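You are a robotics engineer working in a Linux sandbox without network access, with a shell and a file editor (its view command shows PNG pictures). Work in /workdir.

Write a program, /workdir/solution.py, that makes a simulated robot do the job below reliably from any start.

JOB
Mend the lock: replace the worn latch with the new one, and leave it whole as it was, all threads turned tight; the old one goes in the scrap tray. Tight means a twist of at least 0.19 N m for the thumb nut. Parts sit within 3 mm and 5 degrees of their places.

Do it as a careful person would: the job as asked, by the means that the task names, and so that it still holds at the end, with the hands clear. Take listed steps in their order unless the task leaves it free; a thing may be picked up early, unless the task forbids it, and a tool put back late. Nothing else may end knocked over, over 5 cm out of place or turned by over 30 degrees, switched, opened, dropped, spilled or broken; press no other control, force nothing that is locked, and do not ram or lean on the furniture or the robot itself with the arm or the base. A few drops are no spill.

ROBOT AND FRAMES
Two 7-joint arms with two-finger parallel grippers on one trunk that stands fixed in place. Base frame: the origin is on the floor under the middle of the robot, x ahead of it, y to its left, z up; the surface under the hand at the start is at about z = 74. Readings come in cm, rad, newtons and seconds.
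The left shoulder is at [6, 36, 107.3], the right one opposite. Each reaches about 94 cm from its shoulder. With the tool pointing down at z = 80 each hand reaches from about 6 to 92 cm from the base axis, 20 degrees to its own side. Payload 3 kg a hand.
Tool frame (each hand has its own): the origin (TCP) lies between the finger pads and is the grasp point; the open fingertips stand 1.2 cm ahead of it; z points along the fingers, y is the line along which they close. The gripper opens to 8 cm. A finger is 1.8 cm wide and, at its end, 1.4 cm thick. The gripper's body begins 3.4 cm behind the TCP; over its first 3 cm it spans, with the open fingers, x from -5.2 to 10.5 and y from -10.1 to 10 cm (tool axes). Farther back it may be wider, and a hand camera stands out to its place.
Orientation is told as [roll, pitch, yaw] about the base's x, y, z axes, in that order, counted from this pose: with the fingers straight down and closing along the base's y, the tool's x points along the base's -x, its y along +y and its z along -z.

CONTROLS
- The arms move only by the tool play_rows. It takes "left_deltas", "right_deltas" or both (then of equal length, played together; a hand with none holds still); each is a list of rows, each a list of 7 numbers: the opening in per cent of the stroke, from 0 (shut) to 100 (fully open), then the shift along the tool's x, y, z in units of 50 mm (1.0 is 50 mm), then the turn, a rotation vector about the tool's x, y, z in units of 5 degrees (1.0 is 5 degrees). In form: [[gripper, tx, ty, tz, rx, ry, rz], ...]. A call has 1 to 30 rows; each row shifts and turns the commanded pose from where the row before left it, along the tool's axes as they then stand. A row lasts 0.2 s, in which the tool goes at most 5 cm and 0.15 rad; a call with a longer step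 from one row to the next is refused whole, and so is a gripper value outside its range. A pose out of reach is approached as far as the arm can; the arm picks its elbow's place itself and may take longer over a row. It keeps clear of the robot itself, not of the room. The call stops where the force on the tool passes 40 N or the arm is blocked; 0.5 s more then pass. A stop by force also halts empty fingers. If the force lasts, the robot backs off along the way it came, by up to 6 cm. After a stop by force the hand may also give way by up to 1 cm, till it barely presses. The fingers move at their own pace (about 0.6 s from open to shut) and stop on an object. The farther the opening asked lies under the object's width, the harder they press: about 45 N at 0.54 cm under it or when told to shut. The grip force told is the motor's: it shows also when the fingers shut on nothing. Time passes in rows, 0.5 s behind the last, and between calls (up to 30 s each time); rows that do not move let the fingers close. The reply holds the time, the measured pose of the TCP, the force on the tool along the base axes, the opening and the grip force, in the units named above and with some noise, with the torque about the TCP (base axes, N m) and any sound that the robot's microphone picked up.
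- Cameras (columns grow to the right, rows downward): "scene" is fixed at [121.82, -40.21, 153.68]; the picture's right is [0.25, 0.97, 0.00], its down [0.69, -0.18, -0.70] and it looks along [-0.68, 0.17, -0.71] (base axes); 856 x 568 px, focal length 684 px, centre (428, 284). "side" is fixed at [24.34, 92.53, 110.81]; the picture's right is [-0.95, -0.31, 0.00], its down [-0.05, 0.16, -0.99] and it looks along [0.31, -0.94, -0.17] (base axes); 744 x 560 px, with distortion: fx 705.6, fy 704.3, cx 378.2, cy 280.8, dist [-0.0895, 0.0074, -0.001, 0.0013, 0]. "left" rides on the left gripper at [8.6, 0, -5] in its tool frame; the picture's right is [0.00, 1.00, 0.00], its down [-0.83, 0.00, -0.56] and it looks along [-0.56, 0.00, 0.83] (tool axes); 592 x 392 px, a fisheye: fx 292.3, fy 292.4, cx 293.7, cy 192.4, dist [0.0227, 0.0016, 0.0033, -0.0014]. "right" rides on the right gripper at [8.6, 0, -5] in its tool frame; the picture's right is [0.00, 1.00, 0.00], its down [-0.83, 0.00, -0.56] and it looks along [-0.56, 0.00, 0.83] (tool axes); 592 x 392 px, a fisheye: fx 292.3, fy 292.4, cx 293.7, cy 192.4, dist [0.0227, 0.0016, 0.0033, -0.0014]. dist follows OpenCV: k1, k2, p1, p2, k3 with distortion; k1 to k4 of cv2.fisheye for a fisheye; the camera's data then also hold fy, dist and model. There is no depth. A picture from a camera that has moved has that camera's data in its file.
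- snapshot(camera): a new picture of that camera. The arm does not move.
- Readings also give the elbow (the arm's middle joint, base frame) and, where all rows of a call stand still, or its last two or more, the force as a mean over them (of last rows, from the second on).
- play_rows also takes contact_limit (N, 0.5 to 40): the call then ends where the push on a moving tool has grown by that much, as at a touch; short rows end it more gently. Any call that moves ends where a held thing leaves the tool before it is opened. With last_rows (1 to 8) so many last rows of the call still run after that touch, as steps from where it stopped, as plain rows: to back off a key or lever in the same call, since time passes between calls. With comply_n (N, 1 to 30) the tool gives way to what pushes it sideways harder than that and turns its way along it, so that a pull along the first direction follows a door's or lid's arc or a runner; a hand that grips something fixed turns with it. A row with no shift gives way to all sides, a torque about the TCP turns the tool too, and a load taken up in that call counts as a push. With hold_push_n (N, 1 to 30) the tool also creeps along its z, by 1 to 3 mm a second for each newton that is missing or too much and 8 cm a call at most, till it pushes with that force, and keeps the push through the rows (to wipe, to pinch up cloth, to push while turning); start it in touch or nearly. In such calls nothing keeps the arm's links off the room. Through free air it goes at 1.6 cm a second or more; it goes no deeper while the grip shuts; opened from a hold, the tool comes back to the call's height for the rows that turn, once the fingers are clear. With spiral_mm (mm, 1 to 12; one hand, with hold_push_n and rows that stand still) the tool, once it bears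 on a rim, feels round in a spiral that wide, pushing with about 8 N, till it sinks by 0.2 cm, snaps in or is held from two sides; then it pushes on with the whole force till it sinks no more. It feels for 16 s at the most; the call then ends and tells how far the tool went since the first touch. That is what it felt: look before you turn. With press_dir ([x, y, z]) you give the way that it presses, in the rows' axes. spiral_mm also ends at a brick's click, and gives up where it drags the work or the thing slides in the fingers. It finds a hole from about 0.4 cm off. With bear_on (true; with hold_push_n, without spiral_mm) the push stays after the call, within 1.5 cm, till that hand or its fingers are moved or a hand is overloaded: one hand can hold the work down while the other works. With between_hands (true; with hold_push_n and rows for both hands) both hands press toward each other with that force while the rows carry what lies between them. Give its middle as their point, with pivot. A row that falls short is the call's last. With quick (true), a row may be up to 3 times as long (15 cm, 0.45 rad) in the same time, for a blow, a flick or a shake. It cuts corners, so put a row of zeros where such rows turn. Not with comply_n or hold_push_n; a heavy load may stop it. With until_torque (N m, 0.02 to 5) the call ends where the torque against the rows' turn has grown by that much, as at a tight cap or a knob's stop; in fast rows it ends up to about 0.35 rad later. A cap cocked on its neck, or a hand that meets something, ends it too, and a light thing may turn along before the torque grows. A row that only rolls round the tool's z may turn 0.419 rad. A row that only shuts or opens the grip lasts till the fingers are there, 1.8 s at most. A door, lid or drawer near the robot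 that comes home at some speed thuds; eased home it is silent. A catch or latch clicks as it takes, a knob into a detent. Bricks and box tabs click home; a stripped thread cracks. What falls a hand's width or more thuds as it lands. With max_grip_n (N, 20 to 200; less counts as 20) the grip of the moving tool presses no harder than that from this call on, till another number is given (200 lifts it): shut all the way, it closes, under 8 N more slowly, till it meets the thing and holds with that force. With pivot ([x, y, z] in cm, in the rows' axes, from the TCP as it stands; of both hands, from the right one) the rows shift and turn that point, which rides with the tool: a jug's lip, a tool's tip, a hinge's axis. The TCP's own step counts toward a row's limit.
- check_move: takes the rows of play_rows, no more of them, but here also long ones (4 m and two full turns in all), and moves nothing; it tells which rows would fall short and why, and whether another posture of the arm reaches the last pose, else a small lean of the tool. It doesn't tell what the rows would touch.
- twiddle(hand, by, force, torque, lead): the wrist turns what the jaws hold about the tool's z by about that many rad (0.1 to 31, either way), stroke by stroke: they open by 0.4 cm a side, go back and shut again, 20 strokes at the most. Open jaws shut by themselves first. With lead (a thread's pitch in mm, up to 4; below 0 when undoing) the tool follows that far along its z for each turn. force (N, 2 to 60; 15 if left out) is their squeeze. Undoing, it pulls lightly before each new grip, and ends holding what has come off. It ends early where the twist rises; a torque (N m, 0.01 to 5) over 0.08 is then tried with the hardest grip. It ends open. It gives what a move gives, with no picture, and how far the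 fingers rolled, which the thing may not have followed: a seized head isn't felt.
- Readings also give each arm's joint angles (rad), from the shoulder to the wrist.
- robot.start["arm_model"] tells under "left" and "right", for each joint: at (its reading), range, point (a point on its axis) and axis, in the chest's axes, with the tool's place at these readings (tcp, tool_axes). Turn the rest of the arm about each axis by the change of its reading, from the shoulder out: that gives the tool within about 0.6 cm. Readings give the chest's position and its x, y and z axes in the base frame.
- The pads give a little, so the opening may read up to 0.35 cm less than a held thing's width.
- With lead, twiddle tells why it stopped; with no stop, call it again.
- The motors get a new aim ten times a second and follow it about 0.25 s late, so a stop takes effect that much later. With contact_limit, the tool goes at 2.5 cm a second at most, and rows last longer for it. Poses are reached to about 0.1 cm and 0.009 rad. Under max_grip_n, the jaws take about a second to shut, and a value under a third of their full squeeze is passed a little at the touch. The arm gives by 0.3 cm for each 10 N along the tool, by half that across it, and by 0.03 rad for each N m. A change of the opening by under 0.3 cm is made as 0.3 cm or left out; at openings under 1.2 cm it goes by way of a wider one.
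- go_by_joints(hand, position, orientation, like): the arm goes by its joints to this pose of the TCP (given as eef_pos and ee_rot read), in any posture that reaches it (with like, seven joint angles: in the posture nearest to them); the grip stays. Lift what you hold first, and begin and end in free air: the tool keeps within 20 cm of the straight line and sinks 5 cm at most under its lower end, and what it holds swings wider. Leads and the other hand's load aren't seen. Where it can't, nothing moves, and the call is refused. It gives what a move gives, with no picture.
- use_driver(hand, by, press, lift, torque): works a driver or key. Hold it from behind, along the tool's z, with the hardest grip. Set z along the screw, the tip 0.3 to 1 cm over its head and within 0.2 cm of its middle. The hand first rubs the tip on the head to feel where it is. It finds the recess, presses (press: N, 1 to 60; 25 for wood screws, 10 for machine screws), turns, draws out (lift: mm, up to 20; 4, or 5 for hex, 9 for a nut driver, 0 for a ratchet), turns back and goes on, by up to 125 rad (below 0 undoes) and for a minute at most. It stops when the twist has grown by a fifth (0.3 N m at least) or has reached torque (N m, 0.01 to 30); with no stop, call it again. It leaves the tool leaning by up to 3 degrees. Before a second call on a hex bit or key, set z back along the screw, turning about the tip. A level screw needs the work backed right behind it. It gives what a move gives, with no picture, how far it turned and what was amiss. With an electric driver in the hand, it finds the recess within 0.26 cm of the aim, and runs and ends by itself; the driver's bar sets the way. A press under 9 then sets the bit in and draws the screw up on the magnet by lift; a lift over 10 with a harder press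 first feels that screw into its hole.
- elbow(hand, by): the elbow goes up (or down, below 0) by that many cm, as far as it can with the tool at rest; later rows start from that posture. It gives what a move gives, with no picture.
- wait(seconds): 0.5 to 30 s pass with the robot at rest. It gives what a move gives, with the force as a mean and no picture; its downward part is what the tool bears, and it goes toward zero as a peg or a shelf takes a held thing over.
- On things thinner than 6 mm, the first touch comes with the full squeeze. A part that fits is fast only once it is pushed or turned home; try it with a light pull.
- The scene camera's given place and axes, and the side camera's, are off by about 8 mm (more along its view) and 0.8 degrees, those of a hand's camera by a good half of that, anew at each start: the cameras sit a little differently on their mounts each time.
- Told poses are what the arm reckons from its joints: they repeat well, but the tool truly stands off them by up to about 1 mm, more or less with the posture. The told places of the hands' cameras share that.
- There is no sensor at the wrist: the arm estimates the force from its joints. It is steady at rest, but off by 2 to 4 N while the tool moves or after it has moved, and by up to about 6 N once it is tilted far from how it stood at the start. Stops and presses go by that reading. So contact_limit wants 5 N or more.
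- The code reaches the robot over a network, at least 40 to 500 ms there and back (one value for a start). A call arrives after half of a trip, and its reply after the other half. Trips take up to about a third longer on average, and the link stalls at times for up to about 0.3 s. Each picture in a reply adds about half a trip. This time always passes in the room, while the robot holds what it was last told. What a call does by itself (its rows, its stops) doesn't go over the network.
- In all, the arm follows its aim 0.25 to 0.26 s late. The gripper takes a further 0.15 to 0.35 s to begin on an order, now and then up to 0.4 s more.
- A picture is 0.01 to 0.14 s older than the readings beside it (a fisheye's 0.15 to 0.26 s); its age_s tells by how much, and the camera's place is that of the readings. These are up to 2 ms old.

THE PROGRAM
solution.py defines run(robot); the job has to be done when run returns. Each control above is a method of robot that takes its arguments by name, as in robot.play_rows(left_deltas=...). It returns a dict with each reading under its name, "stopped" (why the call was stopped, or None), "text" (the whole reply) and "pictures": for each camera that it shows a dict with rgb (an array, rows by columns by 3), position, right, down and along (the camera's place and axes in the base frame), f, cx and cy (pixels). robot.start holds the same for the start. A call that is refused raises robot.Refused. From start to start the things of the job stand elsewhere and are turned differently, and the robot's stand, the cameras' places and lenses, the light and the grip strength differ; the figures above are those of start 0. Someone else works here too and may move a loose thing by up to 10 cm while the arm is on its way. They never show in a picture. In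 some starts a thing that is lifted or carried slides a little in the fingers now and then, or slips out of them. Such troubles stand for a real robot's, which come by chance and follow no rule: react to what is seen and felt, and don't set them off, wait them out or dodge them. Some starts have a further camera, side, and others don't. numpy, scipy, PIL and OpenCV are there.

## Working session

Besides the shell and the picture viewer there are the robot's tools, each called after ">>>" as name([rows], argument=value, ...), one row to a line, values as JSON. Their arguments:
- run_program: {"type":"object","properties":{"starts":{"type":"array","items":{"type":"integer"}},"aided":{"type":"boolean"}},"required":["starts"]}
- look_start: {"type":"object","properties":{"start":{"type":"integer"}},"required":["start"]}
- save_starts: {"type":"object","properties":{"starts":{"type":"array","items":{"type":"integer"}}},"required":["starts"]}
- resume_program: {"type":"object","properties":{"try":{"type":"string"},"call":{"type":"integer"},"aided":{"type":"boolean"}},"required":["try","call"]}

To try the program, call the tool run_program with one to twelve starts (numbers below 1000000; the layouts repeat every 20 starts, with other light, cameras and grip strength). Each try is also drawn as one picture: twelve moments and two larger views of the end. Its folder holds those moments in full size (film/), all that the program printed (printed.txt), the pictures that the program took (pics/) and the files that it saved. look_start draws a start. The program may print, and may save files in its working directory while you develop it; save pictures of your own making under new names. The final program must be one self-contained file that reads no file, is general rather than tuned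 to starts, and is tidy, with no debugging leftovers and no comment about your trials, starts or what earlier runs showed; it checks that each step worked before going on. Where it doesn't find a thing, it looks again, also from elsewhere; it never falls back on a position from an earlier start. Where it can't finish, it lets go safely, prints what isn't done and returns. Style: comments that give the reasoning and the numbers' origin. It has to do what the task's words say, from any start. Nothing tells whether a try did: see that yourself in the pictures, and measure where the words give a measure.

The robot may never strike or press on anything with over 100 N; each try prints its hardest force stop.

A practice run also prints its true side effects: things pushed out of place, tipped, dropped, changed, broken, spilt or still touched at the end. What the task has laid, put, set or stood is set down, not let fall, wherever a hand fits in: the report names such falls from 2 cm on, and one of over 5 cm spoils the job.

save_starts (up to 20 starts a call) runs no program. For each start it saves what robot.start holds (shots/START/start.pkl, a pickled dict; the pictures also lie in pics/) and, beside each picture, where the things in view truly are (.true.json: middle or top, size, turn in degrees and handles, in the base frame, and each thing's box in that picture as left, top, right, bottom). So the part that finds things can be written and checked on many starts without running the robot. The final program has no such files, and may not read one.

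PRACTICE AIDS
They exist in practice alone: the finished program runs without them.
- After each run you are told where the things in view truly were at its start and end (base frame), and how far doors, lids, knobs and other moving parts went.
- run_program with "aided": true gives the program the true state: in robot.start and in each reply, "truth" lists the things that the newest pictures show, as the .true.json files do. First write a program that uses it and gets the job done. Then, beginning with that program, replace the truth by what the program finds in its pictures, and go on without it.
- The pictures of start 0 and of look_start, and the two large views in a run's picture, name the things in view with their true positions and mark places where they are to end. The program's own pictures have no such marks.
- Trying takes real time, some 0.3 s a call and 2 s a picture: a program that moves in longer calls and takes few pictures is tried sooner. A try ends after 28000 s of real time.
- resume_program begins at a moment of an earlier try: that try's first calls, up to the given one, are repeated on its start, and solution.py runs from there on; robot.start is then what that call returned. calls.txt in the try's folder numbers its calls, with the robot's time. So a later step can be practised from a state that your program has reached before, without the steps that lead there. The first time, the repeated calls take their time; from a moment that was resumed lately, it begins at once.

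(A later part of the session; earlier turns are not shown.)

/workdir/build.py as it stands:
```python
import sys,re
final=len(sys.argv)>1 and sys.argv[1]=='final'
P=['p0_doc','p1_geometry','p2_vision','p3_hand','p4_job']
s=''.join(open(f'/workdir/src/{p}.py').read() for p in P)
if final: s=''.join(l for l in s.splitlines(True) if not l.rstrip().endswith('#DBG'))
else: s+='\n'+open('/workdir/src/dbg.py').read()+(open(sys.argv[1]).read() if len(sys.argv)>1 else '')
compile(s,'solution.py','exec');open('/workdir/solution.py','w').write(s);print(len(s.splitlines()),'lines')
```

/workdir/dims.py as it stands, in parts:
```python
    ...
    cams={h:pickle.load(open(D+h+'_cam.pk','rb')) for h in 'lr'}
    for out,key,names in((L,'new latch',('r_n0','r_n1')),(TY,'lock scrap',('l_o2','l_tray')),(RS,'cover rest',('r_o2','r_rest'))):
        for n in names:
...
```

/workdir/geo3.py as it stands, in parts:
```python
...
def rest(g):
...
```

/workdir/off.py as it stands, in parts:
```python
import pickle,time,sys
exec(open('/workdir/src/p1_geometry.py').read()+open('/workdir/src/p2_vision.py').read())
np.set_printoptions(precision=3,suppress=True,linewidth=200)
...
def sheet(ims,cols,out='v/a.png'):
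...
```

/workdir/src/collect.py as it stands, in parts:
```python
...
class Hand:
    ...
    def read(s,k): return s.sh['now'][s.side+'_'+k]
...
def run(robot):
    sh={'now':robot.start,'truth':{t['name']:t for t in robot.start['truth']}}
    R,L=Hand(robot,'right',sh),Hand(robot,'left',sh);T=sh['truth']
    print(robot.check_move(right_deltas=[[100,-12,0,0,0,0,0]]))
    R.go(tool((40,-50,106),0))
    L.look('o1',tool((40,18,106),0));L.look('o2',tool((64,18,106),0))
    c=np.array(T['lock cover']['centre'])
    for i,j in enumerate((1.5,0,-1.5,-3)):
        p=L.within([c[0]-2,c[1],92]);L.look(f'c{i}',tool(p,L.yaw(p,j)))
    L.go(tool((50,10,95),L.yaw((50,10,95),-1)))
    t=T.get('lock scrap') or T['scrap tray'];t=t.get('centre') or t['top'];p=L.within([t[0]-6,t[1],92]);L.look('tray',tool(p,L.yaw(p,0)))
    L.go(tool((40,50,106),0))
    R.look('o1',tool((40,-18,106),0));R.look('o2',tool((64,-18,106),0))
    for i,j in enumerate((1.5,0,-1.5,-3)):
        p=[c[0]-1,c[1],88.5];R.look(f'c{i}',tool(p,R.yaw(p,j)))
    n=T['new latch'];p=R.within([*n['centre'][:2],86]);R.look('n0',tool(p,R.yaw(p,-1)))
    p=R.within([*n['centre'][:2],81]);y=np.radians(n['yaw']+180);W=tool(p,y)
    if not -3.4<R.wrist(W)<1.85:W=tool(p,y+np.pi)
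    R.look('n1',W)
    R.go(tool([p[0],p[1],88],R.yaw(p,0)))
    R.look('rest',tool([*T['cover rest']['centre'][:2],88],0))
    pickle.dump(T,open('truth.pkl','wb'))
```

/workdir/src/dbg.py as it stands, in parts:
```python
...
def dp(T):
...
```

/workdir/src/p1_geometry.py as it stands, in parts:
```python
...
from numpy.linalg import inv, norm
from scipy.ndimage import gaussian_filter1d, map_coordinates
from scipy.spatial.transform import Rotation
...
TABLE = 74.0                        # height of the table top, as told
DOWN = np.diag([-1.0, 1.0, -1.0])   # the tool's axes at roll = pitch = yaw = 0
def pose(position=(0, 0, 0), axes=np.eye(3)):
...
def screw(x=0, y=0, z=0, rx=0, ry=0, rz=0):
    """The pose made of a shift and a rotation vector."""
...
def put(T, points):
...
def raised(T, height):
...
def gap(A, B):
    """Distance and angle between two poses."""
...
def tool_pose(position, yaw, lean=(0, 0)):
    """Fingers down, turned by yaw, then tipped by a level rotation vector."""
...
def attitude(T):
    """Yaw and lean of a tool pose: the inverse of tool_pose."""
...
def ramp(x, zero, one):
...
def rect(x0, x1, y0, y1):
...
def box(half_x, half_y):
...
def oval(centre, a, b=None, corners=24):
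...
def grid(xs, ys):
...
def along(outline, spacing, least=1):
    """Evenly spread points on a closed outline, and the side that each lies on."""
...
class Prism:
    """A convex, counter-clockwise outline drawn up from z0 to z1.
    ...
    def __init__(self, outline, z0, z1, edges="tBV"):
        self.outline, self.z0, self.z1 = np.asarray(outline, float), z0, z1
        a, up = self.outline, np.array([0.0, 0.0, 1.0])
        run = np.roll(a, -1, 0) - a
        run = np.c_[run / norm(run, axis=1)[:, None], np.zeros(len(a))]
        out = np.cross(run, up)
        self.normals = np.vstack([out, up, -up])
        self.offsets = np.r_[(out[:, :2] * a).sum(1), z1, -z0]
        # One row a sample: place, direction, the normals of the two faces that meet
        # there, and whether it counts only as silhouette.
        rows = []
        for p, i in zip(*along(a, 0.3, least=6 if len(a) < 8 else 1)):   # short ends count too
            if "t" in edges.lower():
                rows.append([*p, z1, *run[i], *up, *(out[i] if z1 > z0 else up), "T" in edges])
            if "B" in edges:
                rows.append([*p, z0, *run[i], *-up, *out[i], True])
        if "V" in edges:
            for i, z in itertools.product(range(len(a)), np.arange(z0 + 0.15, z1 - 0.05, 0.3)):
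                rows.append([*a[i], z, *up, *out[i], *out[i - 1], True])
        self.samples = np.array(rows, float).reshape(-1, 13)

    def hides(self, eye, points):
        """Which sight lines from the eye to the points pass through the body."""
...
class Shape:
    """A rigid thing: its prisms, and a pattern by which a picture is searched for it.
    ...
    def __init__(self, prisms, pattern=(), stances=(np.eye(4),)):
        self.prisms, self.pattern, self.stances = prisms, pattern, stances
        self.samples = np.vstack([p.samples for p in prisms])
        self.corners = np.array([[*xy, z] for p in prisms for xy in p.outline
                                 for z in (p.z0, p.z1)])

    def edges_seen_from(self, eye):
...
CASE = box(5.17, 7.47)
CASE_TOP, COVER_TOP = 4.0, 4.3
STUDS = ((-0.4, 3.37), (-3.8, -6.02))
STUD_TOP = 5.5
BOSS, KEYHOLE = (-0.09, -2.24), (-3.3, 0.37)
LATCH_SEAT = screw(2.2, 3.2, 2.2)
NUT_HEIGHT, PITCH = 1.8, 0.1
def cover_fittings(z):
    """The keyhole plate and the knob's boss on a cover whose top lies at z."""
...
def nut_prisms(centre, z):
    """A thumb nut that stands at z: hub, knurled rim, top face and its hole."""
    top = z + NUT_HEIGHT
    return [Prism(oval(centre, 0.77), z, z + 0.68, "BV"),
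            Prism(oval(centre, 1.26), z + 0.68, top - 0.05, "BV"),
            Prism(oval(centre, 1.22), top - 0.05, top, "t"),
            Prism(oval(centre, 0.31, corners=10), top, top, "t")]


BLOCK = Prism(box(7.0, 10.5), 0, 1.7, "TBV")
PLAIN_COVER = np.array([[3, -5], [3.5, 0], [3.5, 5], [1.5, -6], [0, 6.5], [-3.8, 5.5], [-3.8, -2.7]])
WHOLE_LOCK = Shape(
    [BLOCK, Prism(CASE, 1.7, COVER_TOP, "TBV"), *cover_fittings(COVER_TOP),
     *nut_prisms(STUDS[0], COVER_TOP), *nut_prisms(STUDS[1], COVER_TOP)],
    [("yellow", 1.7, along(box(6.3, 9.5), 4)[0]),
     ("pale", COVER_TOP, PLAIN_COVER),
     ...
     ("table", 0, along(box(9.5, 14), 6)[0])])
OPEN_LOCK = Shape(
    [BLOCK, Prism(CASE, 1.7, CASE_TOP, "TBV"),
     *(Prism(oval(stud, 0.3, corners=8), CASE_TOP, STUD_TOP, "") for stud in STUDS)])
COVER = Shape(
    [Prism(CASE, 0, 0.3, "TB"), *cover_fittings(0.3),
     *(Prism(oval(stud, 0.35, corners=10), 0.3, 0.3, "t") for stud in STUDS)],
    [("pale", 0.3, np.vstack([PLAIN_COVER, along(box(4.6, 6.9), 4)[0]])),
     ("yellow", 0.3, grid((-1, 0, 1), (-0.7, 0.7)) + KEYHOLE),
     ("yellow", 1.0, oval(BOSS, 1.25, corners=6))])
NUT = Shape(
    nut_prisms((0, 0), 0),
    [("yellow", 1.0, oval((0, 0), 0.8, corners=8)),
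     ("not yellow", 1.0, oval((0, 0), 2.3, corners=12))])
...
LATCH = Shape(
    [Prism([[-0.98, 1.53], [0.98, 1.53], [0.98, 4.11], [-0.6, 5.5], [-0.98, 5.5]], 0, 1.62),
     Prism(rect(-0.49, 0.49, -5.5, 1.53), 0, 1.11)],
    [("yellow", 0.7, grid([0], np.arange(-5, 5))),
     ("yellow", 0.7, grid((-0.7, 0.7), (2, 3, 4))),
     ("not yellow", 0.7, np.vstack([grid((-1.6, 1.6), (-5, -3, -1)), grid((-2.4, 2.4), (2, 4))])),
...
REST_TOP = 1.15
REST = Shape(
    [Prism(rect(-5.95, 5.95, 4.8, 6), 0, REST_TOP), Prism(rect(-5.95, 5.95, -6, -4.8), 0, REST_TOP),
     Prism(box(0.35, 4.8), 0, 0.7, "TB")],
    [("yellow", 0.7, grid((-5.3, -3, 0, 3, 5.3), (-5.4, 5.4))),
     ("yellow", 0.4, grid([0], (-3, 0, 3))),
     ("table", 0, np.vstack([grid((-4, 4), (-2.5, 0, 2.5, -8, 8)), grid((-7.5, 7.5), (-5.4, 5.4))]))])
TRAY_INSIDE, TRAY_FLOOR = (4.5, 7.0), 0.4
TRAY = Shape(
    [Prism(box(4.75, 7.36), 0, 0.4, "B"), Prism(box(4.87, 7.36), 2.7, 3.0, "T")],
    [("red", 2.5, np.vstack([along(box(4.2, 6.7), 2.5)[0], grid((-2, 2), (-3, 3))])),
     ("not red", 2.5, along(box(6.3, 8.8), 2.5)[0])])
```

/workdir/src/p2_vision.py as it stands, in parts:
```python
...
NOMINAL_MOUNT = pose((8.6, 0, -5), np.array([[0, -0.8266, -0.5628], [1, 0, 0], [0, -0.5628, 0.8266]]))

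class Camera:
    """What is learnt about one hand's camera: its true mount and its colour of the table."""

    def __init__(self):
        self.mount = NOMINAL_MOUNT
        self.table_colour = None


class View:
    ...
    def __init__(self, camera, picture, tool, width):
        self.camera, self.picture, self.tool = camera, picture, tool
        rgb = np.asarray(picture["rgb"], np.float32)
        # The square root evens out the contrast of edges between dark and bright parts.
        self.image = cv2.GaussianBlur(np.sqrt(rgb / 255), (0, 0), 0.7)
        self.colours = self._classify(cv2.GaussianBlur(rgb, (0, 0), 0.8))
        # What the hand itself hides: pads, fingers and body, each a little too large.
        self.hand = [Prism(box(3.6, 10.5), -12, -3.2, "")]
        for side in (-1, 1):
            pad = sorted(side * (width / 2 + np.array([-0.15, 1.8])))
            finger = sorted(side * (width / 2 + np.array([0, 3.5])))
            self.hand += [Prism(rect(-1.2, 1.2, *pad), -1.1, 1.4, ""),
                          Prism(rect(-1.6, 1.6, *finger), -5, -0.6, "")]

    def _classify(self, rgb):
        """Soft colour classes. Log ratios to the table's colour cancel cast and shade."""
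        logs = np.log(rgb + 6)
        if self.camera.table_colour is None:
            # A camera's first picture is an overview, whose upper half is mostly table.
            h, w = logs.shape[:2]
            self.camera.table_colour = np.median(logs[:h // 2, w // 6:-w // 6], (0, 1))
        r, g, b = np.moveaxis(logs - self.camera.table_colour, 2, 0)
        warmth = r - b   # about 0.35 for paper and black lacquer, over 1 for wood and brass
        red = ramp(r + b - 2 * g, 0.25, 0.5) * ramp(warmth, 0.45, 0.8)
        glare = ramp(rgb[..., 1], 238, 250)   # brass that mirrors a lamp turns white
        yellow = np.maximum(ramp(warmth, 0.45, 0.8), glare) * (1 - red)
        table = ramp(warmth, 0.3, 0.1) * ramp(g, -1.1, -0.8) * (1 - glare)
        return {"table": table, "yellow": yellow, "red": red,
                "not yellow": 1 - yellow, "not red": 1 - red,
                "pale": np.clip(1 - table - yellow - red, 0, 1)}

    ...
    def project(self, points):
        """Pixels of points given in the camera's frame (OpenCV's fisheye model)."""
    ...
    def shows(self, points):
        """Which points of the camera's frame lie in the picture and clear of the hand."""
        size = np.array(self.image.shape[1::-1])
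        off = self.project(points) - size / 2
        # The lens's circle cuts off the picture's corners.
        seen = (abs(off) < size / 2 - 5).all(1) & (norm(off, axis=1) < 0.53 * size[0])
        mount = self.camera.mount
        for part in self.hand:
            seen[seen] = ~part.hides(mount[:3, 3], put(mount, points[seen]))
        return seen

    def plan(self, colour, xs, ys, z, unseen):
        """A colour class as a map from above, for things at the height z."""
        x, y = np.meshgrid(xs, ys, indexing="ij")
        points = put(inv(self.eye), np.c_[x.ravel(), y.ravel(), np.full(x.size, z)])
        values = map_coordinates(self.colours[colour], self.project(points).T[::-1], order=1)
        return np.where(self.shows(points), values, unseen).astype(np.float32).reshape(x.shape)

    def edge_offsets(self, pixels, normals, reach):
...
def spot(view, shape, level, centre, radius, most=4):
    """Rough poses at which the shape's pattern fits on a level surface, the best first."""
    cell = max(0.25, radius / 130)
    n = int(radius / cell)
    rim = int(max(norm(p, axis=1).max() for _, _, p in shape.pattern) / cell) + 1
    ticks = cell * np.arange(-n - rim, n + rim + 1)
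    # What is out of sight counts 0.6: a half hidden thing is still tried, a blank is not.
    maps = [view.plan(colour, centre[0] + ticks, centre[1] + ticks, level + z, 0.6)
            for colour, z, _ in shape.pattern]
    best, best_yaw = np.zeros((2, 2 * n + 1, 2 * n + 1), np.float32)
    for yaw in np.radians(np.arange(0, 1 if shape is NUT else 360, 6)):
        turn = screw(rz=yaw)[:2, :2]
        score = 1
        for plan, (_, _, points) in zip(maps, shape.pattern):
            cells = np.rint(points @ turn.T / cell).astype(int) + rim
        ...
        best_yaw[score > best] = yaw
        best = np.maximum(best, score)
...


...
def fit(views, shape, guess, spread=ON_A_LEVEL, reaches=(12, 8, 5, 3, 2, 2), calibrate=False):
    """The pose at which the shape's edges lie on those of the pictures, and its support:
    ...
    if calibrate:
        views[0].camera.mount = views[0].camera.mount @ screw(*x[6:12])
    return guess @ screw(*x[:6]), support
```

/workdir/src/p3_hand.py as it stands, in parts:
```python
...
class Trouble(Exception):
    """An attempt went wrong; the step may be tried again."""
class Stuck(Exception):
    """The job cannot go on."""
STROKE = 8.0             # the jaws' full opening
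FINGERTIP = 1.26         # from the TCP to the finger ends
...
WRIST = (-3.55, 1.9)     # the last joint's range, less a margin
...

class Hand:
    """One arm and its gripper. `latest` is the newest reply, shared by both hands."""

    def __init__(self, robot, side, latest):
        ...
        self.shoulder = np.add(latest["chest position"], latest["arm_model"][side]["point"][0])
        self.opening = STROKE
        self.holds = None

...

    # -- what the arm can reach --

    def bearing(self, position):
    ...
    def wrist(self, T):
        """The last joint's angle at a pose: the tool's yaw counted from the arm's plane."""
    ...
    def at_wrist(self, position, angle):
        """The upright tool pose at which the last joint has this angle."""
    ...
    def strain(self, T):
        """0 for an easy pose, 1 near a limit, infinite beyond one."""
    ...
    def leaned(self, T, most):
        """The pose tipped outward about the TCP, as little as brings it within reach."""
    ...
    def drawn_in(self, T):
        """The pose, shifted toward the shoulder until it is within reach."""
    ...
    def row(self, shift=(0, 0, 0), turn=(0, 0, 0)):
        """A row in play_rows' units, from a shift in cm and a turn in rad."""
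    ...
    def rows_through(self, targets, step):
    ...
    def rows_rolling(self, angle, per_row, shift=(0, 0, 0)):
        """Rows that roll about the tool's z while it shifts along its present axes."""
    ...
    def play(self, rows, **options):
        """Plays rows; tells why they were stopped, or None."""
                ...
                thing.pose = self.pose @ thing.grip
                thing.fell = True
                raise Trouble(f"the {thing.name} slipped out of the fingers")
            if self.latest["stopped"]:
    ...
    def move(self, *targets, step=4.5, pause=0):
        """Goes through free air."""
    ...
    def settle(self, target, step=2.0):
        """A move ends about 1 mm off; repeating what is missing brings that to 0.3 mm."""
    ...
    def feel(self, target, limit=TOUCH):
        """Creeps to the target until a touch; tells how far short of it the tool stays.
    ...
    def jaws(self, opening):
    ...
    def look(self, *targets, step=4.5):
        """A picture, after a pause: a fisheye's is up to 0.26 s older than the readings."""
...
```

```bash
cd /workdir && python3 - <<'E'
import re
def sub(f,a,b):
    s=open(f).read();assert s.count(a)==1,(f,a,s.count(a));open(f,'w').write(s.replace(a,b))
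g='src/p1_geometry.py';v='src/p2_vision.py';h='src/p3_hand.py'
sub(g,"from scipy.ndimage import gaussian_filter1d, map_coordinates","from scipy.ndimage import distance_transform_edt, gaussian_filter1d, map_coordinates, maximum_filter1d")
sub(g,'''        self.offsets = np.r_[(out[:, :2] * a).sum(1), z1, -z0]
''','''        self.offsets = np.r_[(out[:, :2] * a).sum(1), z1, -z0]
        self.corners = np.array([[*xy, z] for xy in a for z in (z0, z1)])
''')
sub(g,'''        self.corners = np.array([[*xy, z] for p in prisms for xy in p.outline
                                 for z in (p.z0, p.z1)])
''','''        self.corners = np.vstack([p.corners for p in prisms])
        self.centre = (self.corners.min(0) + self.corners.max(0)) / 2
''')
sub(g,'''WHOLE_LOCK = Shape(
    [BLOCK, Prism(CASE, 1.7, COVER_TOP, "TBV"), *cover_fittings(COVER_TOP),
     *nut_prisms(STUDS[0], COVER_TOP), *nut_prisms(STUDS[1], COVER_TOP)],
''','''STUD_PRISMS = [Prism(oval(stud, 0.3, corners=8), CASE_TOP, STUD_TOP, "") for stud in STUDS]
CLOSED_LOCK = Shape([BLOCK, Prism(CASE, 1.7, COVER_TOP, "TBV"), *cover_fittings(COVER_TOP), *STUD_PRISMS])
WHOLE_LOCK = Shape(
    [*CLOSED_LOCK.prisms, *nut_prisms(STUDS[0], COVER_TOP), *nut_prisms(STUDS[1], COVER_TOP)],
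''')
sub(g,'''OPEN_LOCK = Shape(
    [BLOCK, Prism(CASE, 1.7, CASE_TOP, "TBV"),
     *(Prism(oval(stud, 0.3, corners=8), CASE_TOP, STUD_TOP, "") for stud in STUDS)])
''','''OPEN_LOCK = Shape([BLOCK, Prism(CASE, 1.7, CASE_TOP, "TBV"), *STUD_PRISMS])
''')
sub(v,'''        self.table_colour = None
''','''        self.table_colour = None
        self.calibrated = False
''')
sub(v,'''        self.hand = [Prism(box(3.6, 10.5), -12, -3.2, "")]
        for side in (-1, 1):
            pad = sorted(side * (width / 2 + np.array([-0.15, 1.8])))
            finger = sorted(side * (width / 2 + np.array([0, 3.5])))
            self.hand += [Prism(rect(-1.2, 1.2, *pad), -1.1, 1.4, ""),
                          Prism(rect(-1.6, 1.6, *finger), -5, -0.6, "")]
''','''        hand = [Prism(box(3.6, 10.5), -12, -3.2, "")]
        for side in (-1, 1):
            pad = sorted(side * (width / 2 + np.array([-0.15, 1.8])))
            finger = sorted(side * (width / 2 + np.array([0, 3.5])))
            hand += [Prism(rect(-1.2, 1.2, *pad), -1.1, 1.4, ""),
                     Prism(rect(-1.6, 1.6, *finger), -5, -0.6, "")]
        self.screens = [(np.eye(4), hand)]   # pose in the tool's frame, and prisms
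''')
sub(v,'''        mount = self.camera.mount
        for part in self.hand:
            seen[seen] = ~part.hides(mount[:3, 3], put(mount, points[seen]))
        return seen

    def plan(self, colour, xs, ys, z, unseen):
        """A colour class as a map from above, for things at the height z."""
        x, y = np.meshgrid(xs, ys, indexing="ij")
        points = put(inv(self.eye), np.c_[x.ravel(), y.ravel(), np.full(x.size, z)])
        values = map_coordinates(self.colours[colour], self.project(points).T[::-1], order=1)
        return np.where(self.shows(points), values, unseen).astype(np.float32).reshape(x.shape)
''','''        for place, prisms in self.screens:
            eye = inv(place) @ self.camera.mount
            for prism in prisms:
                seen[seen] = ~prism.hides(eye[:3, 3], put(eye, points[seen]))
        return seen

    def colour_at(self, colour, points, unseen=UNSEEN):
        points = put(inv(self.eye), points)
        values = map_coordinates(self.colours[colour], self.project(points).T[::-1], order=1)
        return np.where(self.shows(points), values, unseen).astype(np.float32)

    def plan(self, colour, xs, ys, z, unseen=UNSEEN):
        """A colour class as a map from above, for things at the height z."""
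        x, y = np.meshgrid(xs, ys, indexing="ij")
        return self.colour_at(colour, np.c_[x.ravel(), y.ravel(), np.full(x.size, z)], unseen).reshape(x.shape)

    def resemblance(self, shape, T):
        """How well the shape's pattern fits at a pose, from 0 to 1."""
        return np.prod([self.colour_at(colour, put(T, np.c_[points, np.full(len(points), z)])).mean()
                        for colour, z, points in shape.pattern])
''')
sub(v,'''    # What is out of sight counts 0.6: a half hidden thing is still tried, a blank is not.
    maps = [view.plan(colour, centre[0] + ticks, centre[1] + ticks, level + z, 0.6)
''','''    maps = [view.plan(colour, centre[0] + ticks, centre[1] + ticks, level + z)
''')
sub(v,'''

class Camera:''','''
UNSEEN = 0.6   # a colour out of sight: a half hidden thing is still tried, a blank is not


class Camera:''')
sub(v,'''        red = ramp(r + b - 2 * g, 0.25, 0.5) * ramp(warmth, 0.45, 0.8)
''','''        redness = r + b - 2 * g   # about -0.7 for brass, 0 for rust, over 0.5 for the tray
        red = ramp(redness, 0.25, 0.5) * ramp(warmth, 0.45, 0.8)
''')
sub(v,'''        return {"table": table, "yellow": yellow, "red": red,
''','''        return {"table": table, "yellow": yellow, "red": red,
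                "rust": ramp(redness, -0.35, -0.15) * (1 - glare),
''')
sub(v,'''        views[0].camera.mount = views[0].camera.mount @ screw(*x[6:12])
''','''        camera = views[0].camera
        camera.mount = camera.mount @ screw(*x[6:12])
''')
sub(h,'''    # -- what the arm can reach --
''','''    def outline(self, opening):
        """Points on the underside of the fingers, the body and the camera, in the tool's frame."""
        fingers = [[x, side * (opening / 2 + y), z] for x in (-0.9, 0.9) for side in (-1, 1)
                   for y, z in ((0, FINGERTIP), (1.4, FINGERTIP), (2.4, -1.5))]
        return np.vstack([fingers, BODY])

    # -- what the arm can reach --
''')
sub(h,'''

class Hand:''','''# The gripper's body and its camera form a cross; the figures are the description's.
BODY = np.array([[*xy, -3.4] for bar in (box(3.3, 10.1), rect(-5.2, 11.5, -3, 3))
                 for xy in (*bar, *along(bar, 2)[0])])


class Hand:''')
sub(h,'''                thing.fell = True
''','')
sub(h,'''        self.opening = STROKE
''','''        self.parking = tool_pose((40, -50 * self.sign, 106), 0)
        self.stations = [tool_pose((x, -18 * self.sign, 106), 0) for x in (40, 64)]
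        self.opening = STROKE
''')
sub('build.py',"'p4_job']","'p4_bench','p5_handling','p6_job']")
E
cat > src/p4_bench.py <<'E'


# ---------------------------------------------------------------------------
# The bench: what lies where, and where a hand has room
# ---------------------------------------------------------------------------

class Thing:
    """Something on the bench. `levels` are the heights over the table at which it may lie."""

    def __init__(self, name, shape, levels=(0,), grasps=(), width=None, opening=None):
        self.name, self.shape, self.levels = name, shape, levels
        self.grasps = grasps                        # tool poses in the thing's frame
        self.width, self.opening = width, opening   # of the jaws on it, and round it
        self.pose = None                            # where it was last seen or put
        self.grip = None                            # its pose in the tool's frame while held

    @property
    def centre(self):
        return put(self.pose, self.shape.centre)


# A nut is taken by its rim, the cover by its boss, a latch by its stem between the
# guides and the stud. The fingertips stay 2 mm over the level that the thing lies on.
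NUT_GRASPS = [tool_pose((0, 0, 1.45), yaw) for yaw in np.arange(12) * np.pi / 6]
COVER_GRASPS = [tool_pose((*BOSS, 1.9), yaw) for yaw in (0, 0.6, -0.6, 1.6, -1.6, np.pi)]
LATCH_GRASPS = [tool_pose((0, -1.6, 1.45), yaw) for yaw in (np.pi / 2, -np.pi / 2)]

CELL = 0.5
XS, YS = np.arange(0, 120, CELL), np.arange(-80, 80, CELL)


def cells(points):
    index = np.rint((points[..., :2] - (XS[0], YS[0])) / CELL).astype(int)
    return np.clip(index, 0, (len(XS) - 1, len(YS) - 1))


def disc(radius):
    return cv2.getStructuringElement(cv2.MORPH_ELLIPSE, (2 * round(radius / CELL) + 1,) * 2)


def depth(relief, points):
    """How far the worst of the points lies under the relief."""
    return (relief[tuple(cells(points).T)] - points[:, 2]).max()


class Bench:
    def __init__(self):
        self.lock = Thing("lock", WHOLE_LOCK)
        self.rest = Thing("cover rest", REST)
        self.tray = Thing("scrap tray", TRAY)
        self.cover = Thing("cover", COVER, (0, REST_TOP, CASE_TOP), COVER_GRASPS, 2.88, 4.8)
        self.nuts = [Thing("thumb nut", NUT, (0, 1.7, COVER_TOP), NUT_GRASPS, 2.5, 4.0) for _ in STUDS]
        self.worn, self.new = (Thing(name, LATCH, (0, TRAY_FLOOR, LATCH_SEAT[2, 3]), LATCH_GRASPS, 0.95, 2.6)
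                               for name in ("worn latch", "new latch"))
        self.things = [self.lock, self.rest, self.tray, self.cover, *self.nuts, self.worn, self.new]
        self.bare = np.zeros((len(XS), len(YS)), bool)
        self.unknown = np.zeros(self.bare.shape, np.float32)

    def chart(self, views):
        """Maps the bare table. Whatever else is there and has no name, such as a standing
        leaflet, counts as a steep hill of 30 cm that begins 1.5 cm before it."""
        table = np.max([view.plan("table", XS, YS, TABLE, unseen=-1) for view in views], 0)
        self.bare = table > 0.7
        other = (table >= 0) & ~self.bare & (self.relief(1.5) == TABLE)
        other = cv2.morphologyEx(other.astype(np.uint8), cv2.MORPH_OPEN, disc(2))   # drops shadows
        inside = CELL * distance_transform_edt(cv2.dilate(other, disc(1.5)))
        self.unknown = np.minimum(10 * inside, 30).astype(np.float32)

    def relief(self, margin, without=()):
        """A map of heights, with the known things widened by the margin."""
        heights = np.zeros(self.bare.shape, np.float32)
        bodies = [put(thing.pose, prism.corners) for thing in self.things
                  if thing.pose is not None and thing not in without for prism in thing.shape.prisms]
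        for corners in sorted(bodies, key=lambda corners: corners[:, 2].max()):
            hull = cv2.convexHull(cells(corners)[:, ::-1].astype(np.int32))
            cv2.fillConvexPoly(heights, hull, corners[:, 2].max() - TABLE)
        return TABLE + np.maximum(cv2.dilate(heights, disc(margin)), self.unknown)

    def free_places(self, thing, near, most=24):
        """Points of bare table with room for the thing and the fingers, the nearest first."""
        free = self.bare & (self.relief(0, [thing]) == TABLE)
        room = CELL * distance_transform_edt(free | ~cv2.morphologyEx(
            (~free).astype(np.uint8), cv2.MORPH_OPEN, disc(0.5)).astype(bool))
        points = grid(np.arange(38, 80, 3), np.arange(-55, 40, 3))
        points = points[room[tuple(cells(points).T)] > norm(thing.shape.corners[:, :2], axis=1).max() + 4]
        return points[np.argsort(norm(points - near[:2], axis=1))[:most]]

    # -- telling things in a picture --

    def is_it(self, view, thing, T):
        """Tells a thing from its twin: the latches by colour, the nuts by place."""
        if thing.shape is LATCH:
            rust = view.colour_at("rust", put(T, [(0, y, 1.1) for y in range(-5, 2)]), unseen=0.5)
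            return (rust.mean() > 0.5) == (thing is self.worn)
        if thing.shape is NUT:
            return all(nut is thing or nut.pose is None or gap(nut.pose, T)[0] > 1.5 for nut in self.nuts)
        return True

    def match(self, view, thing, guesses):
        """The guesses, fitted; those that edges and colours bear out, the best first."""
        found = []
        for guess in guesses:
            far = gap(view.eye, guess)[0] > 28
            T, support = fit([view], thing.shape, guess, reaches=(8, 5, 3, 2, 2) if far else (16, 12, 8, 5, 3, 2, 2))
            likeness = view.resemblance(thing.shape, T)
            dbg('   match', thing.name, dp(T), 'support %.2f like %.2f' % (support, likeness), self.is_it(view, thing, T))  #DBG
            if support > 0.55 and support * likeness > 0.4 and self.is_it(view, thing, T):
                found.append((support * likeness, T))
        return [T for _, T in sorted(found, key=lambda pair: -pair[0])]

    def search(self, view, thing, centre=(60, 0), radius=45):
        """Poses at which the view shows the thing, the likeliest first."""
        flips = (0, np.pi) if thing.shape is LATCH else (0,)   # the pattern hardly tells head from tail
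        return self.match(view, thing, [T @ screw(rz=flip) for level in thing.levels
                                        for T, _ in spot(view, thing.shape, TABLE + level, centre, radius)
                                        for flip in flips])
E
cat > src/p5_handling.py <<'E'


# ---------------------------------------------------------------------------
# Finding, taking, carrying and setting down
# ---------------------------------------------------------------------------

class Worker:
    """Both hands at the bench. One is out over the table at a time; the other is parked."""

    def __init__(self, robot):
        latest = dict(robot.start)
        self.right, self.left = (Hand(robot, side, latest) for side in ("right", "left"))
        self.hand = self.right
        self.bench = Bench()

    # -- getting about --

    def load(self):
        """Points of the working hand and of what it holds, in the tool's frame."""
        hand, thing = self.hand, self.hand.holds
        if thing is None:
            return hand.outline(hand.opening)
        skin = np.vstack([thing.shape.corners, thing.shape.samples[::3, :3]])
        return np.vstack([hand.outline(hand.width), put(thing.grip, skin)])

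    def route(self, target):
        """Poses to the target that clear everything by 1 cm and stay low otherwise. Where
        something tall is in the way, the route bends back toward the robot."""
        hand, points = self.hand, self.load()
        relief = self.bench.relief(2, [hand.holds])
        routes = []
        for back in (0, 6, 12, 20):
            stops = [hand.pose, screw(-back) @ hand.pose, screw(-back) @ target, target]
            path = [hand.pose] + [T for a, b in zip(stops, stops[1:]) if a is not b and gap(a, b) > (0, 0)
                                  for T in hand.path(a, b, 2.9)[1:]]
            # Rising two rows early and sinking two late makes up for the corners that the arm cuts.
            lifts = maximum_filter1d([max(0, depth(relief, put(T, points)) + 1) for T in path], 5)
            routes.append((lifts.max() + lifts.mean() + back / 4, [raised(T, lift) for T, lift in zip(path, lifts)]))
        return [*min(routes, key=lambda route: route[0])[1], target]

    def travel(self, target):
        self.hand.move(*self.route(target), step=3.5)

    def look_from(self, target):
        """Goes there and takes a picture; what is held is measured anew, since it may slide."""
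        view = self.hand.look(*self.route(target), step=3.5)
        if self.hand.holds:
            self.measure_grip(view)
        return view

    def vantage(self, target):
        """The nearest pose to the target that is within reach and clear of tall things."""
        relief, target = self.bench.relief(2, [self.hand.holds]), self.hand.drawn_in(target)
        while depth(relief, put(target, self.load())) > 0 and target[0, 3] > 35:
            target = screw(-1, z=0.3) @ target
        return target

    def look_at(self, point, height):
        """A picture with the point in its clear part, between the top rim and the fingers."""
        above = self.hand.at_wrist(np.add(point, (0, 0, height)), 0)
        return self.look_from(self.vantage(above @ screw(max(0, 0.5 * height - 5))))

    def use(self, hand):
        if hand is not self.hand:
            self.travel(self.hand.parking)
            self.hand = hand
        if not hand.camera.calibrated:
            self.calibrate()

    # -- finding --

    def survey(self):
        """Looks the bench over from high up with both hands, and finds the lock."""
        bench, views = self.bench, []
        for hand, other in ((self.left, self.right), (self.right, self.left)):
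            other.move(other.parking)
            views += [hand.look(station) for station in hand.stations]
        for thing in (bench.lock, bench.tray, bench.rest, bench.new):
            thing.pose = next((T for view in views[::-1] for T in bench.search(view, thing)), None)
        for y in (0, -40):
            if bench.lock.pose is None:
                views.append(self.right.look(tool_pose((50, y, 106), 0)))
                bench.lock.pose = next(iter(bench.search(views[-1], bench.lock)), None)
        if bench.lock.pose is None:
            raise Stuck("the lock is nowhere to be seen")
        bench.chart(views)
        dbg_chart(bench)  #DBG
        self.use(self.right)

    def calibrate(self):
        """The camera sits up to 5 mm and half a degree off its told place, too much for the
        fits of this job. Views of the lock from four sides give its pose and the mount."""
        hand, lock = self.hand, self.bench.lock
        over = lock.pose[:3, 3] + (0, 0, 15)
        views = [self.look_from(self.vantage(hand.at_wrist(over, angle) @ screw(y=aside)))
                 for angle, aside in ((1.5, 5), (0, -5), (-1.5, 5), (-3, -5))]
        views.append(self.look_at(lock.pose[:3, 3], 30))
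        # Starting with the farthest view keeps the first errors, in pixels, small.
        guess, _ = fit(views[-1:], lock.shape, lock.pose)
        found, support = fit(views, lock.shape, guess, reaches=(30, 20, 12, 8, 5, 3, 2, 2), calibrate=True)
        dbg('calibrated', hand.side, dp(found), support, fit.last[4][6:12])  #DBG
        if support < 0.6:
            hand.camera.mount = NOMINAL_MOUNT
            raise Trouble(f"the {hand.side} camera's pictures do not fit the lock")
        hand.camera.calibrated = True
        if hand is self.right:
            lock.pose = found

    def lock_in(self, view):
        """The lock's pose as this view has it, so that the view's own small errors cancel."""
        lock = self.bench.lock
        found, support = fit([view], lock.shape, lock.pose, (0.1, 0.1, 0.04, 0.003, 0.003, 0.008), (6, 4, 3, 2, 2))
        dbg('   lock_in', dp(found), support)  #DBG
        return found if support > 0.5 else lock.pose

    def confirm(self, thing, guess):
        """Looks at a place from close by; a thing that is merely near it gets a look of its own."""
        for _ in range(3):
            view = self.look_at(guess[:3, 3], 12)
            found = self.bench.match(view, thing, [guess]) or self.bench.search(view, thing, guess[:2, 3], 13)
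            if not found:
                return False
            thing.pose, before = found[0], guess
            guess = thing.pose
            if gap(before, guess)[0] < 3:
                return True
        return False

    def find(self, thing):
        """Looks where the thing last was, then round about from higher up, then everywhere."""
        last = thing.pose
        if last is not None and self.confirm(thing, last):
            return
        thing.pose = None
        if last is not None:
            view = self.look_at((*last[:2, 3], TABLE), 24)
            if any(self.confirm(thing, T) for T in self.bench.search(view, thing, last[:2, 3], 25)[:2]):
                return
        for hand in (self.right, self.left):
            for station in hand.stations:
                self.use(hand)
                view = self.look_from(station)
                if any(self.confirm(thing, T) for T in self.bench.search(view, thing)[:2]):
                    return
        thing.pose = last
        raise Trouble(f"the {thing.name} is nowhere to be seen")

    def measure_grip(self, view):
        """Finds the held thing in the picture. The pads leave it free to shift along the
        tool's x and z and to turn about its y."""
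        thing = self.hand.holds
        axes = abs(thing.grip[:3, :3].T)
        spread = np.r_[axes @ (0.4, 0.06, 0.4), axes @ (0.02, 0.15, 0.02 if thing.shape is LATCH else 0.05)]
        fits = []
        for turn in (0, 0.15, -0.15, 0.35, -0.35):
            guess = view.tool @ screw(ry=turn) @ thing.grip
            fits.append(fit([view], thing.shape, guess, spread, (24, 16, 12, 8, 5, 3, 2, 2)))
            if fits[-1][1] > 0.7:
                break
        found, support = max(fits, key=lambda pair: pair[1])
        dbg('   grip', thing.name, dp(found), 'change', inv(thing.grip) @ inv(view.tool) @ found, 'support', [round(float(f[1]), 2) for f in fits])  #DBG
        if support > 0.45:
            thing.grip = inv(view.tool) @ found
        view.screens.append((thing.grip, thing.shape.prisms))

    # -- choosing how --

    def effort(self, hand, thing, T, relief, lean=0):
        """What it costs to have the tool at a pose: strain, lean and the depth of any clash."""
        tipped = hand.leaned(T, lean)
        clash = max(0, depth(relief, put(tipped, hand.outline(thing.opening))))
        return hand.strain(tipped) + 8 * gap(T, tipped)[1] + clash

    def plan(self, thing, goals, hands, grasps, lean):
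        """The best hand and grasp for the way to one of the goals. Where reach or the wrist's
        range forbid that, also a pose on the table from which it can be done."""
        relief = self.bench.relief(0.5, [thing])
        endings = [(min(self.effort(hand, thing, goal @ grasp, relief, lean) for goal in goals) + 0.02 * k, hand, grasp)
                   for hand in hands for k, grasp in enumerate(grasps)]

        def finish(start):
            return min(((cost + self.effort(hand, thing, start @ grasp, relief) + 0.5 * (hand is self.left), hand, grasp)
                        for cost, hand, grasp in endings), key=lambda way: way[0])

        ways = [(*finish(thing.pose), None)]
        beginnings = [(self.effort(hand, thing, thing.pose @ grasp, relief) + 0.5 * (hand is self.left), hand, grasp)
                      for hand in (self.right, self.left) for grasp in thing.grasps]
        handling = 2.5   # the price of setting down and taking up once more
        if ways[0][0] > handling + min(b[0] for b in beginnings) + min(e[0] for e in endings):
            middle = (thing.pose[:3, 3] + goals[0][:3, 3]) / 2
            for rank, place in enumerate(self.bench.free_places(thing, middle)):
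                for yaw in np.arange(8) * np.pi / 4:
                    stop = screw(*place, TABLE, rz=yaw)
                    rest_of_way = handling + 0.03 * rank + finish(stop)[0]
                    ways += [(cost + self.effort(hand, thing, stop @ grasp, relief) + rest_of_way, hand, grasp, stop)
                             for cost, hand, grasp in beginnings if np.isfinite(cost + rest_of_way)]
        cost, hand, grasp, stop = min(ways, key=lambda way: way[0])
        dbg('plan', thing.name, dp(thing.pose), 'cost', cost, ways[0][0], hand.side, attitude(grasp)[0], 'stop', dp(stop))  #DBG
        if not np.isfinite(cost):
            raise Trouble(f"the {thing.name} is out of reach")
        return hand, grasp, stop

    def best_target(self, goals, lean=0):
        """The easiest tool pose that brings the held thing to one of the goals."""
        hand, thing = self.hand, self.hand.holds
        relief = self.bench.relief(0.5, [thing])
        targets = [goal @ inv(thing.grip) for goal in goals]
        return hand.leaned(min(targets, key=lambda T: self.effort(hand, thing, T, relief, lean)), lean)

    # -- taking and leaving --

    def pick(self, thing, grasp):
        """Takes a thing after a last look from above the grasp, and lifts it by 3 cm."""
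        hand, bench = self.hand, self.bench
        hand.jaws(STROKE)
        view = self.look_from(raised(thing.pose @ grasp, 7))
        found = bench.match(view, thing, [thing.pose])
        if not found:
            raise Trouble(f"the {thing.name} is no longer where it was")
        thing.pose = found[0]
        target = thing.pose @ grasp
        # Between the walls of the case or of the tray the jaws open no more than they must.
        roomy = depth(bench.relief(0.5, [thing]), put(target, hand.outline(thing.opening))) < 0
        hand.jaws(thing.opening if roomy else thing.width + 0.7)
        hand.settle(raised(target, 2.5))
        if hand.feel(target) > 0.25:
            raise Trouble(f"the fingers met something over the {thing.name}")
        hand.settle(target)
        hand.jaws(0)
        if abs(hand.width - thing.width) > 0.25:
            raise Trouble(f"the fingers did not close on the {thing.name}")
        # The jaws have drawn it to their middle.
        thing.grip = inv(hand.pose) @ thing.pose
        thing.grip = screw(y=-put(thing.grip, grasp[:3, 3])[1]) @ thing.grip
        hand.holds = thing
        if hand.play(hand.rows_through([raised(hand.pose, 3)], 0.4), contact_limit=20):
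            raise Trouble(f"the {thing.name} catches on something")

    def fetch(self, thing, goals, hands, grasps, lean=0):
        """Gets the thing into a hand that can bring it to one of the goals."""
        for _ in range(3):
            hand, grasp, stop = self.plan(thing, goals, hands, grasps, lean)
            self.use(hand)
            self.pick(thing, grasp)
            if stop is None:
                return
            self.set_down([stop])
            self.find(thing)
        raise Trouble(f"the {thing.name} could not be turned the right way")

    def release(self, opening):
        hand, thing = self.hand, self.hand.holds
        thing.pose, hand.holds = hand.pose @ thing.grip, None
        hand.jaws(opening)
        hand.move(raised(hand.pose, 4), step=1.5)
        hand.jaws(STROKE)

    def set_down(self, goals, lean=0, on=None):
        """Sets the held thing down at one of the goals, which lie on the table or `on` a thing."""
        hand, thing, level = self.hand, self.hand.holds, goals[0][2, 3]
        view = self.look_from(raised(self.best_target(goals, lean), 2.5 if on is None else 6))
        if on is not None:
            found, support = fit([view], on.shape, on.pose)
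            dbg('   on', on.name, dp(found), dp(on.pose), support)  #DBG
        target = self.best_target(goals, lean)
        target = raised(target, level - put(target, self.load())[:, 2].min())
        hand.move(raised(target, 1.5 if on is None else 3.5), step=1.5)
        if hand.feel(raised(target, -0.8)) > 1.5:
            raise Trouble(f"the {thing.name} met something on its way down")
        self.release(thing.width + 0.9)
        thing.pose = screw(*thing.pose[:2, 3], level, rz=attitude(thing.pose @ pose(axes=DOWN))[0])

    def lay_aside(self):
        """Lays the held thing on the nearest free bit of table, turned as it is."""
        thing = self.hand.holds
        now = self.hand.pose @ thing.grip
        yaw = attitude(now @ pose(axes=DOWN))[0]
        self.set_down([screw(*place, TABLE, rz=yaw) for place in self.bench.free_places(thing, now[:3, 3], 8)])

    def let_go(self):
        """Ends a failed attempt with the working hand empty and clear of everything."""
        hand = self.hand
        if hand.holds is None:
            hand.jaws(min(hand.width + 0.7, STROKE))
        hand.move(raised(hand.pose, max(0, TABLE + 9 - hand.pose[2, 3])), step=1)
        if hand.holds:
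            self.lay_aside()
        hand.jaws(STROKE)
E
cat > src/p6_job.py <<'E'


# ---------------------------------------------------------------------------
# The job
# ---------------------------------------------------------------------------

TURN = 2 * np.pi
THREAD_TURNS = 6.0   # from tight to free
TIGHT = 0.3          # N m: the 0.19 asked, and 0.1 for the noise of the torque reading


def spiral(step):
    """Level offsets for a new try: none, then two widening rings."""
    return [screw(), *(screw(*point) for ring in (1, 2) for point in oval((0, 0), ring * step, corners=4 * ring))]


class Job(Worker):
    """Each step makes one attempt, and is true once its result has been seen or felt."""

    # -- thumb nuts --

    def nut_seat(self, lock_pose, k):
        return lock_pose @ screw(*STUDS[k], COVER_TOP)

    def wrist_room(self, seat):
        """The wrist's angles between which the hand can turn over a stud and hit nothing."""
        hand, relief = self.hand, self.bench.relief(0.5)
        centre = seat[:3, 3] + (0, 0, 1.45)
        ends = []
        for limit in (WRIST[0] + 0.25, WRIST[1] - 0.15):
            angles = np.linspace(0.5 * np.sign(limit), limit, 20)
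            clear = [depth(relief, put(hand.at_wrist(centre, angle), BODY)) < 0 for angle in angles]
            ends.append(angles[max(0, np.cumprod(clear).sum() - 1)])
        return ends

    def roll(self, angle, position, per_row=0.4, **options):
        """Rolls the tool about its own axis while the TCP goes to the position."""
        hand = self.hand
        return hand.play(hand.rows_rolling(angle, per_row, put(inv(hand.pose), position)), **options)

    def comes_off(self):
        """A pull of 2 mm: a nut on its thread holds the hand back, with about 7 N."""
        hand = self.hand
        before = hand.pose[2, 3]
        hand.play([hand.row((0, 0, -0.2)), hand.row(), hand.row()])
        rise = hand.pose[2, 3] - before
        hand.play([hand.row((0, 0, 0.2))])
        return rise > 0.13

    def grip_nut(self, seat, height, angle):
        """Opens, rolls the wrist to the angle, and grips the nut that stands at the height."""
        hand, nut = self.hand, self.bench.nuts[0]
        target = hand.at_wrist(seat[:3, 3] + (0, 0, 1.45 + height), angle)
        hand.jaws(nut.width + 1.1)
        if abs(angle - hand.wrist(hand.pose)) > 0.05:
            self.roll(angle - hand.wrist(hand.pose), target[:3, 3])
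        hand.settle(target)
        hand.jaws(0)
        if abs(hand.width - nut.width) > 0.25:
            raise Trouble("the fingers did not close on the thumb nut")

    def unscrew(self, k):
        hand, nut = self.hand, self.bench.nuts[k]
        low, high = self.wrist_room(nut.pose)
        over = hand.at_wrist(nut.pose[:3, 3] + (0, 0, 1.45), high)
        seat = self.nut_seat(self.lock_in(self.look_from(raised(over, 7))), k)
        over[:2, 3] = seat[:2, 3]
        hand.jaws(nut.opening)
        hand.settle(raised(over, 2.5))
        if hand.feel(over) > 0.25:
            raise Trouble("the fingers met something over the thumb nut")
        for turned in np.arange(0, 2 * THREAD_TURNS * TURN, high - low):
            height = PITCH * min(turned / TURN, THREAD_TURNS)
            self.grip_nut(seat, height, high)
            # 1 mm more than the lead keeps a light pull on, so that a free nut stays off the thread.
            self.roll(low - high, hand.pose[:3, 3] + (0, 0, 0.1 + PITCH * (high - low) / TURN))
            if self.comes_off():
                nut.grip, hand.holds = inv(tool_pose((0, 0, 1.45), 0)), nut
                self.on_stud[k] = False
                hand.move(raised(hand.pose, 1.5), step=0.5)
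                return
        raise Trouble("the thumb nut does not come off")

    def take_nut_off(self, k):
        self.use(self.right)
        nut = self.bench.nuts[k]
        if self.on_stud[k]:
            self.unscrew(k)
            self.bench.lock.shape = CLOSED_LOCK
        else:
            self.find(nut)
            if nut.pose[2, 3] < TABLE + 0.2:
                return True
            hand, grasp, _ = self.plan(nut, [nut.pose], [self.right], nut.grasps, 0)
            self.pick(nut, grasp)
        places = self.bench.free_places(nut, self.hand.pose[:3, 3] - (10, 0, 0), 4)
        self.set_down([self.hand.at_wrist((*place, TABLE + 1.45), 0) @ nut.grip for place in places])

    def start_nut(self, k):
        """Takes the nut, sets it on its stud and turns it until the thread holds."""
        bench, hand, nut = self.bench, self.right, self.bench.nuts[k]
        self.find(nut)
        seat = self.nut_seat(bench.lock.pose, k)
        low, high = self.wrist_room(seat)
        upright = hand.at_wrist(seat[:3, 3] + (0, 0, 1.45), low)
        self.fetch(nut, [upright @ inv(grasp) for grasp in nut.grasps], [hand], nut.grasps)
        for offset in spiral(0.1):
            seat = self.nut_seat(self.lock_in(self.look_from(raised(upright, 2.5))), k)
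            target = offset @ screw(*(seat[:3, 3] - (upright @ nut.grip)[:3, 3])) @ upright
            hand.settle(raised(target, 1.5))
            height = hand.feel(target)
            dbg('nut contact', height)  #DBG
            if height < 0.95:   # its bottom is past the stud's tip, which is 1.2 cm over the cover
                self.roll(high - low, hand.pose[:3, 3] - (0, 0, 0.1 + PITCH * (high - low) / TURN))
                if not self.comes_off():
                    nut.pose, hand.holds, self.on_stud[k] = seat, None, True
                    return high - low
            hand.move(raised(hand.pose, 1.5), step=0.5)
        raise Trouble("the thumb nut does not take the thread")

    def tighten(self, k, turned):
        """Turns the nut home, slowly toward the end. The torque reading is noisy, so tight is
        when a fresh grip twice in a row gets nowhere."""
        hand, seat = self.hand, self.bench.nuts[k].pose
        low, high = self.wrist_room(seat)
        firm = 0
        while firm < 2 and turned < (THREAD_TURNS + 3) * TURN:
            left = THREAD_TURNS * TURN - turned
            fast = left - 0.4 * TURN > 0.5
            angle = min(high - low, left - 0.4 * TURN) if fast else 1.2
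            start = low if fast else -0.6
            self.grip_nut(seat, PITCH * max(left, 0) / TURN, start)
            stopped = self.roll(angle, hand.pose[:3, 3] - (0, 0, PITCH * angle / TURN),
                                0.4 if fast else 0.04, until_torque=TIGHT)
            gain = hand.wrist(hand.pose) - start
            firm = firm + 1 if stopped and gain < (0.5 if fast else 0.15) else 0
            turned += gain
            dbg('tighten', turned / TURN, gain, firm)  #DBG
        hand.jaws(self.bench.nuts[k].opening)
        hand.move(raised(hand.pose, 3), step=1.5)
        return firm == 2

    def nut_height(self, k):
        """How far the nut stands over the cover, by a touch on its top with shut fingers."""
        hand = self.hand
        target = hand.at_wrist(self.bench.nuts[k].pose[:3, 3] + (0, 0, NUT_HEIGHT + FINGERTIP), 0)
        self.travel(raised(target, 1.5))
        hand.jaws(0)
        height = hand.feel(raised(target, -0.5)) - 0.5
        hand.move(raised(target, 2))
        hand.jaws(STROKE)
        dbg('nut height', height)  #DBG
        return height

    def screw_nut_on(self, k):
        self.use(self.right)
        turned = self.start_nut(k)
        tight = self.tighten(k, turned)
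        return abs(self.nut_height(k)) < 0.2 and tight

    # -- cover and latches --

    def lies_at(self, thing, seat):
        """Within two thirds of the 3 mm and 5 degrees that the job allows."""
        shift, turn = gap(thing.pose, seat)
        return shift < 0.2 and turn < 0.06

    def take_cover_off(self):
        bench, cover = self.bench, self.bench.cover
        self.use(self.right)
        self.find(cover)
        if cover.pose[2, 3] < TABLE + REST_TOP + 0.2:
            return True
        self.find(bench.rest)
        goals = [bench.rest.pose @ screw(z=REST_TOP, rz=yaw) for yaw in (0, np.pi)]
        self.fetch(cover, goals, [self.right], cover.grasps)
        bench.lock.shape = OPEN_LOCK
        self.set_down(goals, on=bench.rest)

    def scrap_worn_latch(self):
        bench, worn = self.bench, self.bench.worn
        self.find(bench.tray)
        self.find(worn)
        corners = put(inv(bench.tray.pose) @ worn.pose, LATCH.corners)
        if (abs(corners[:, :2]) < np.add(TRAY_INSIDE, 0.3)).all():
            return True
        # Lengthwise in the tray, the fingers keep 5 mm from its walls at these places.
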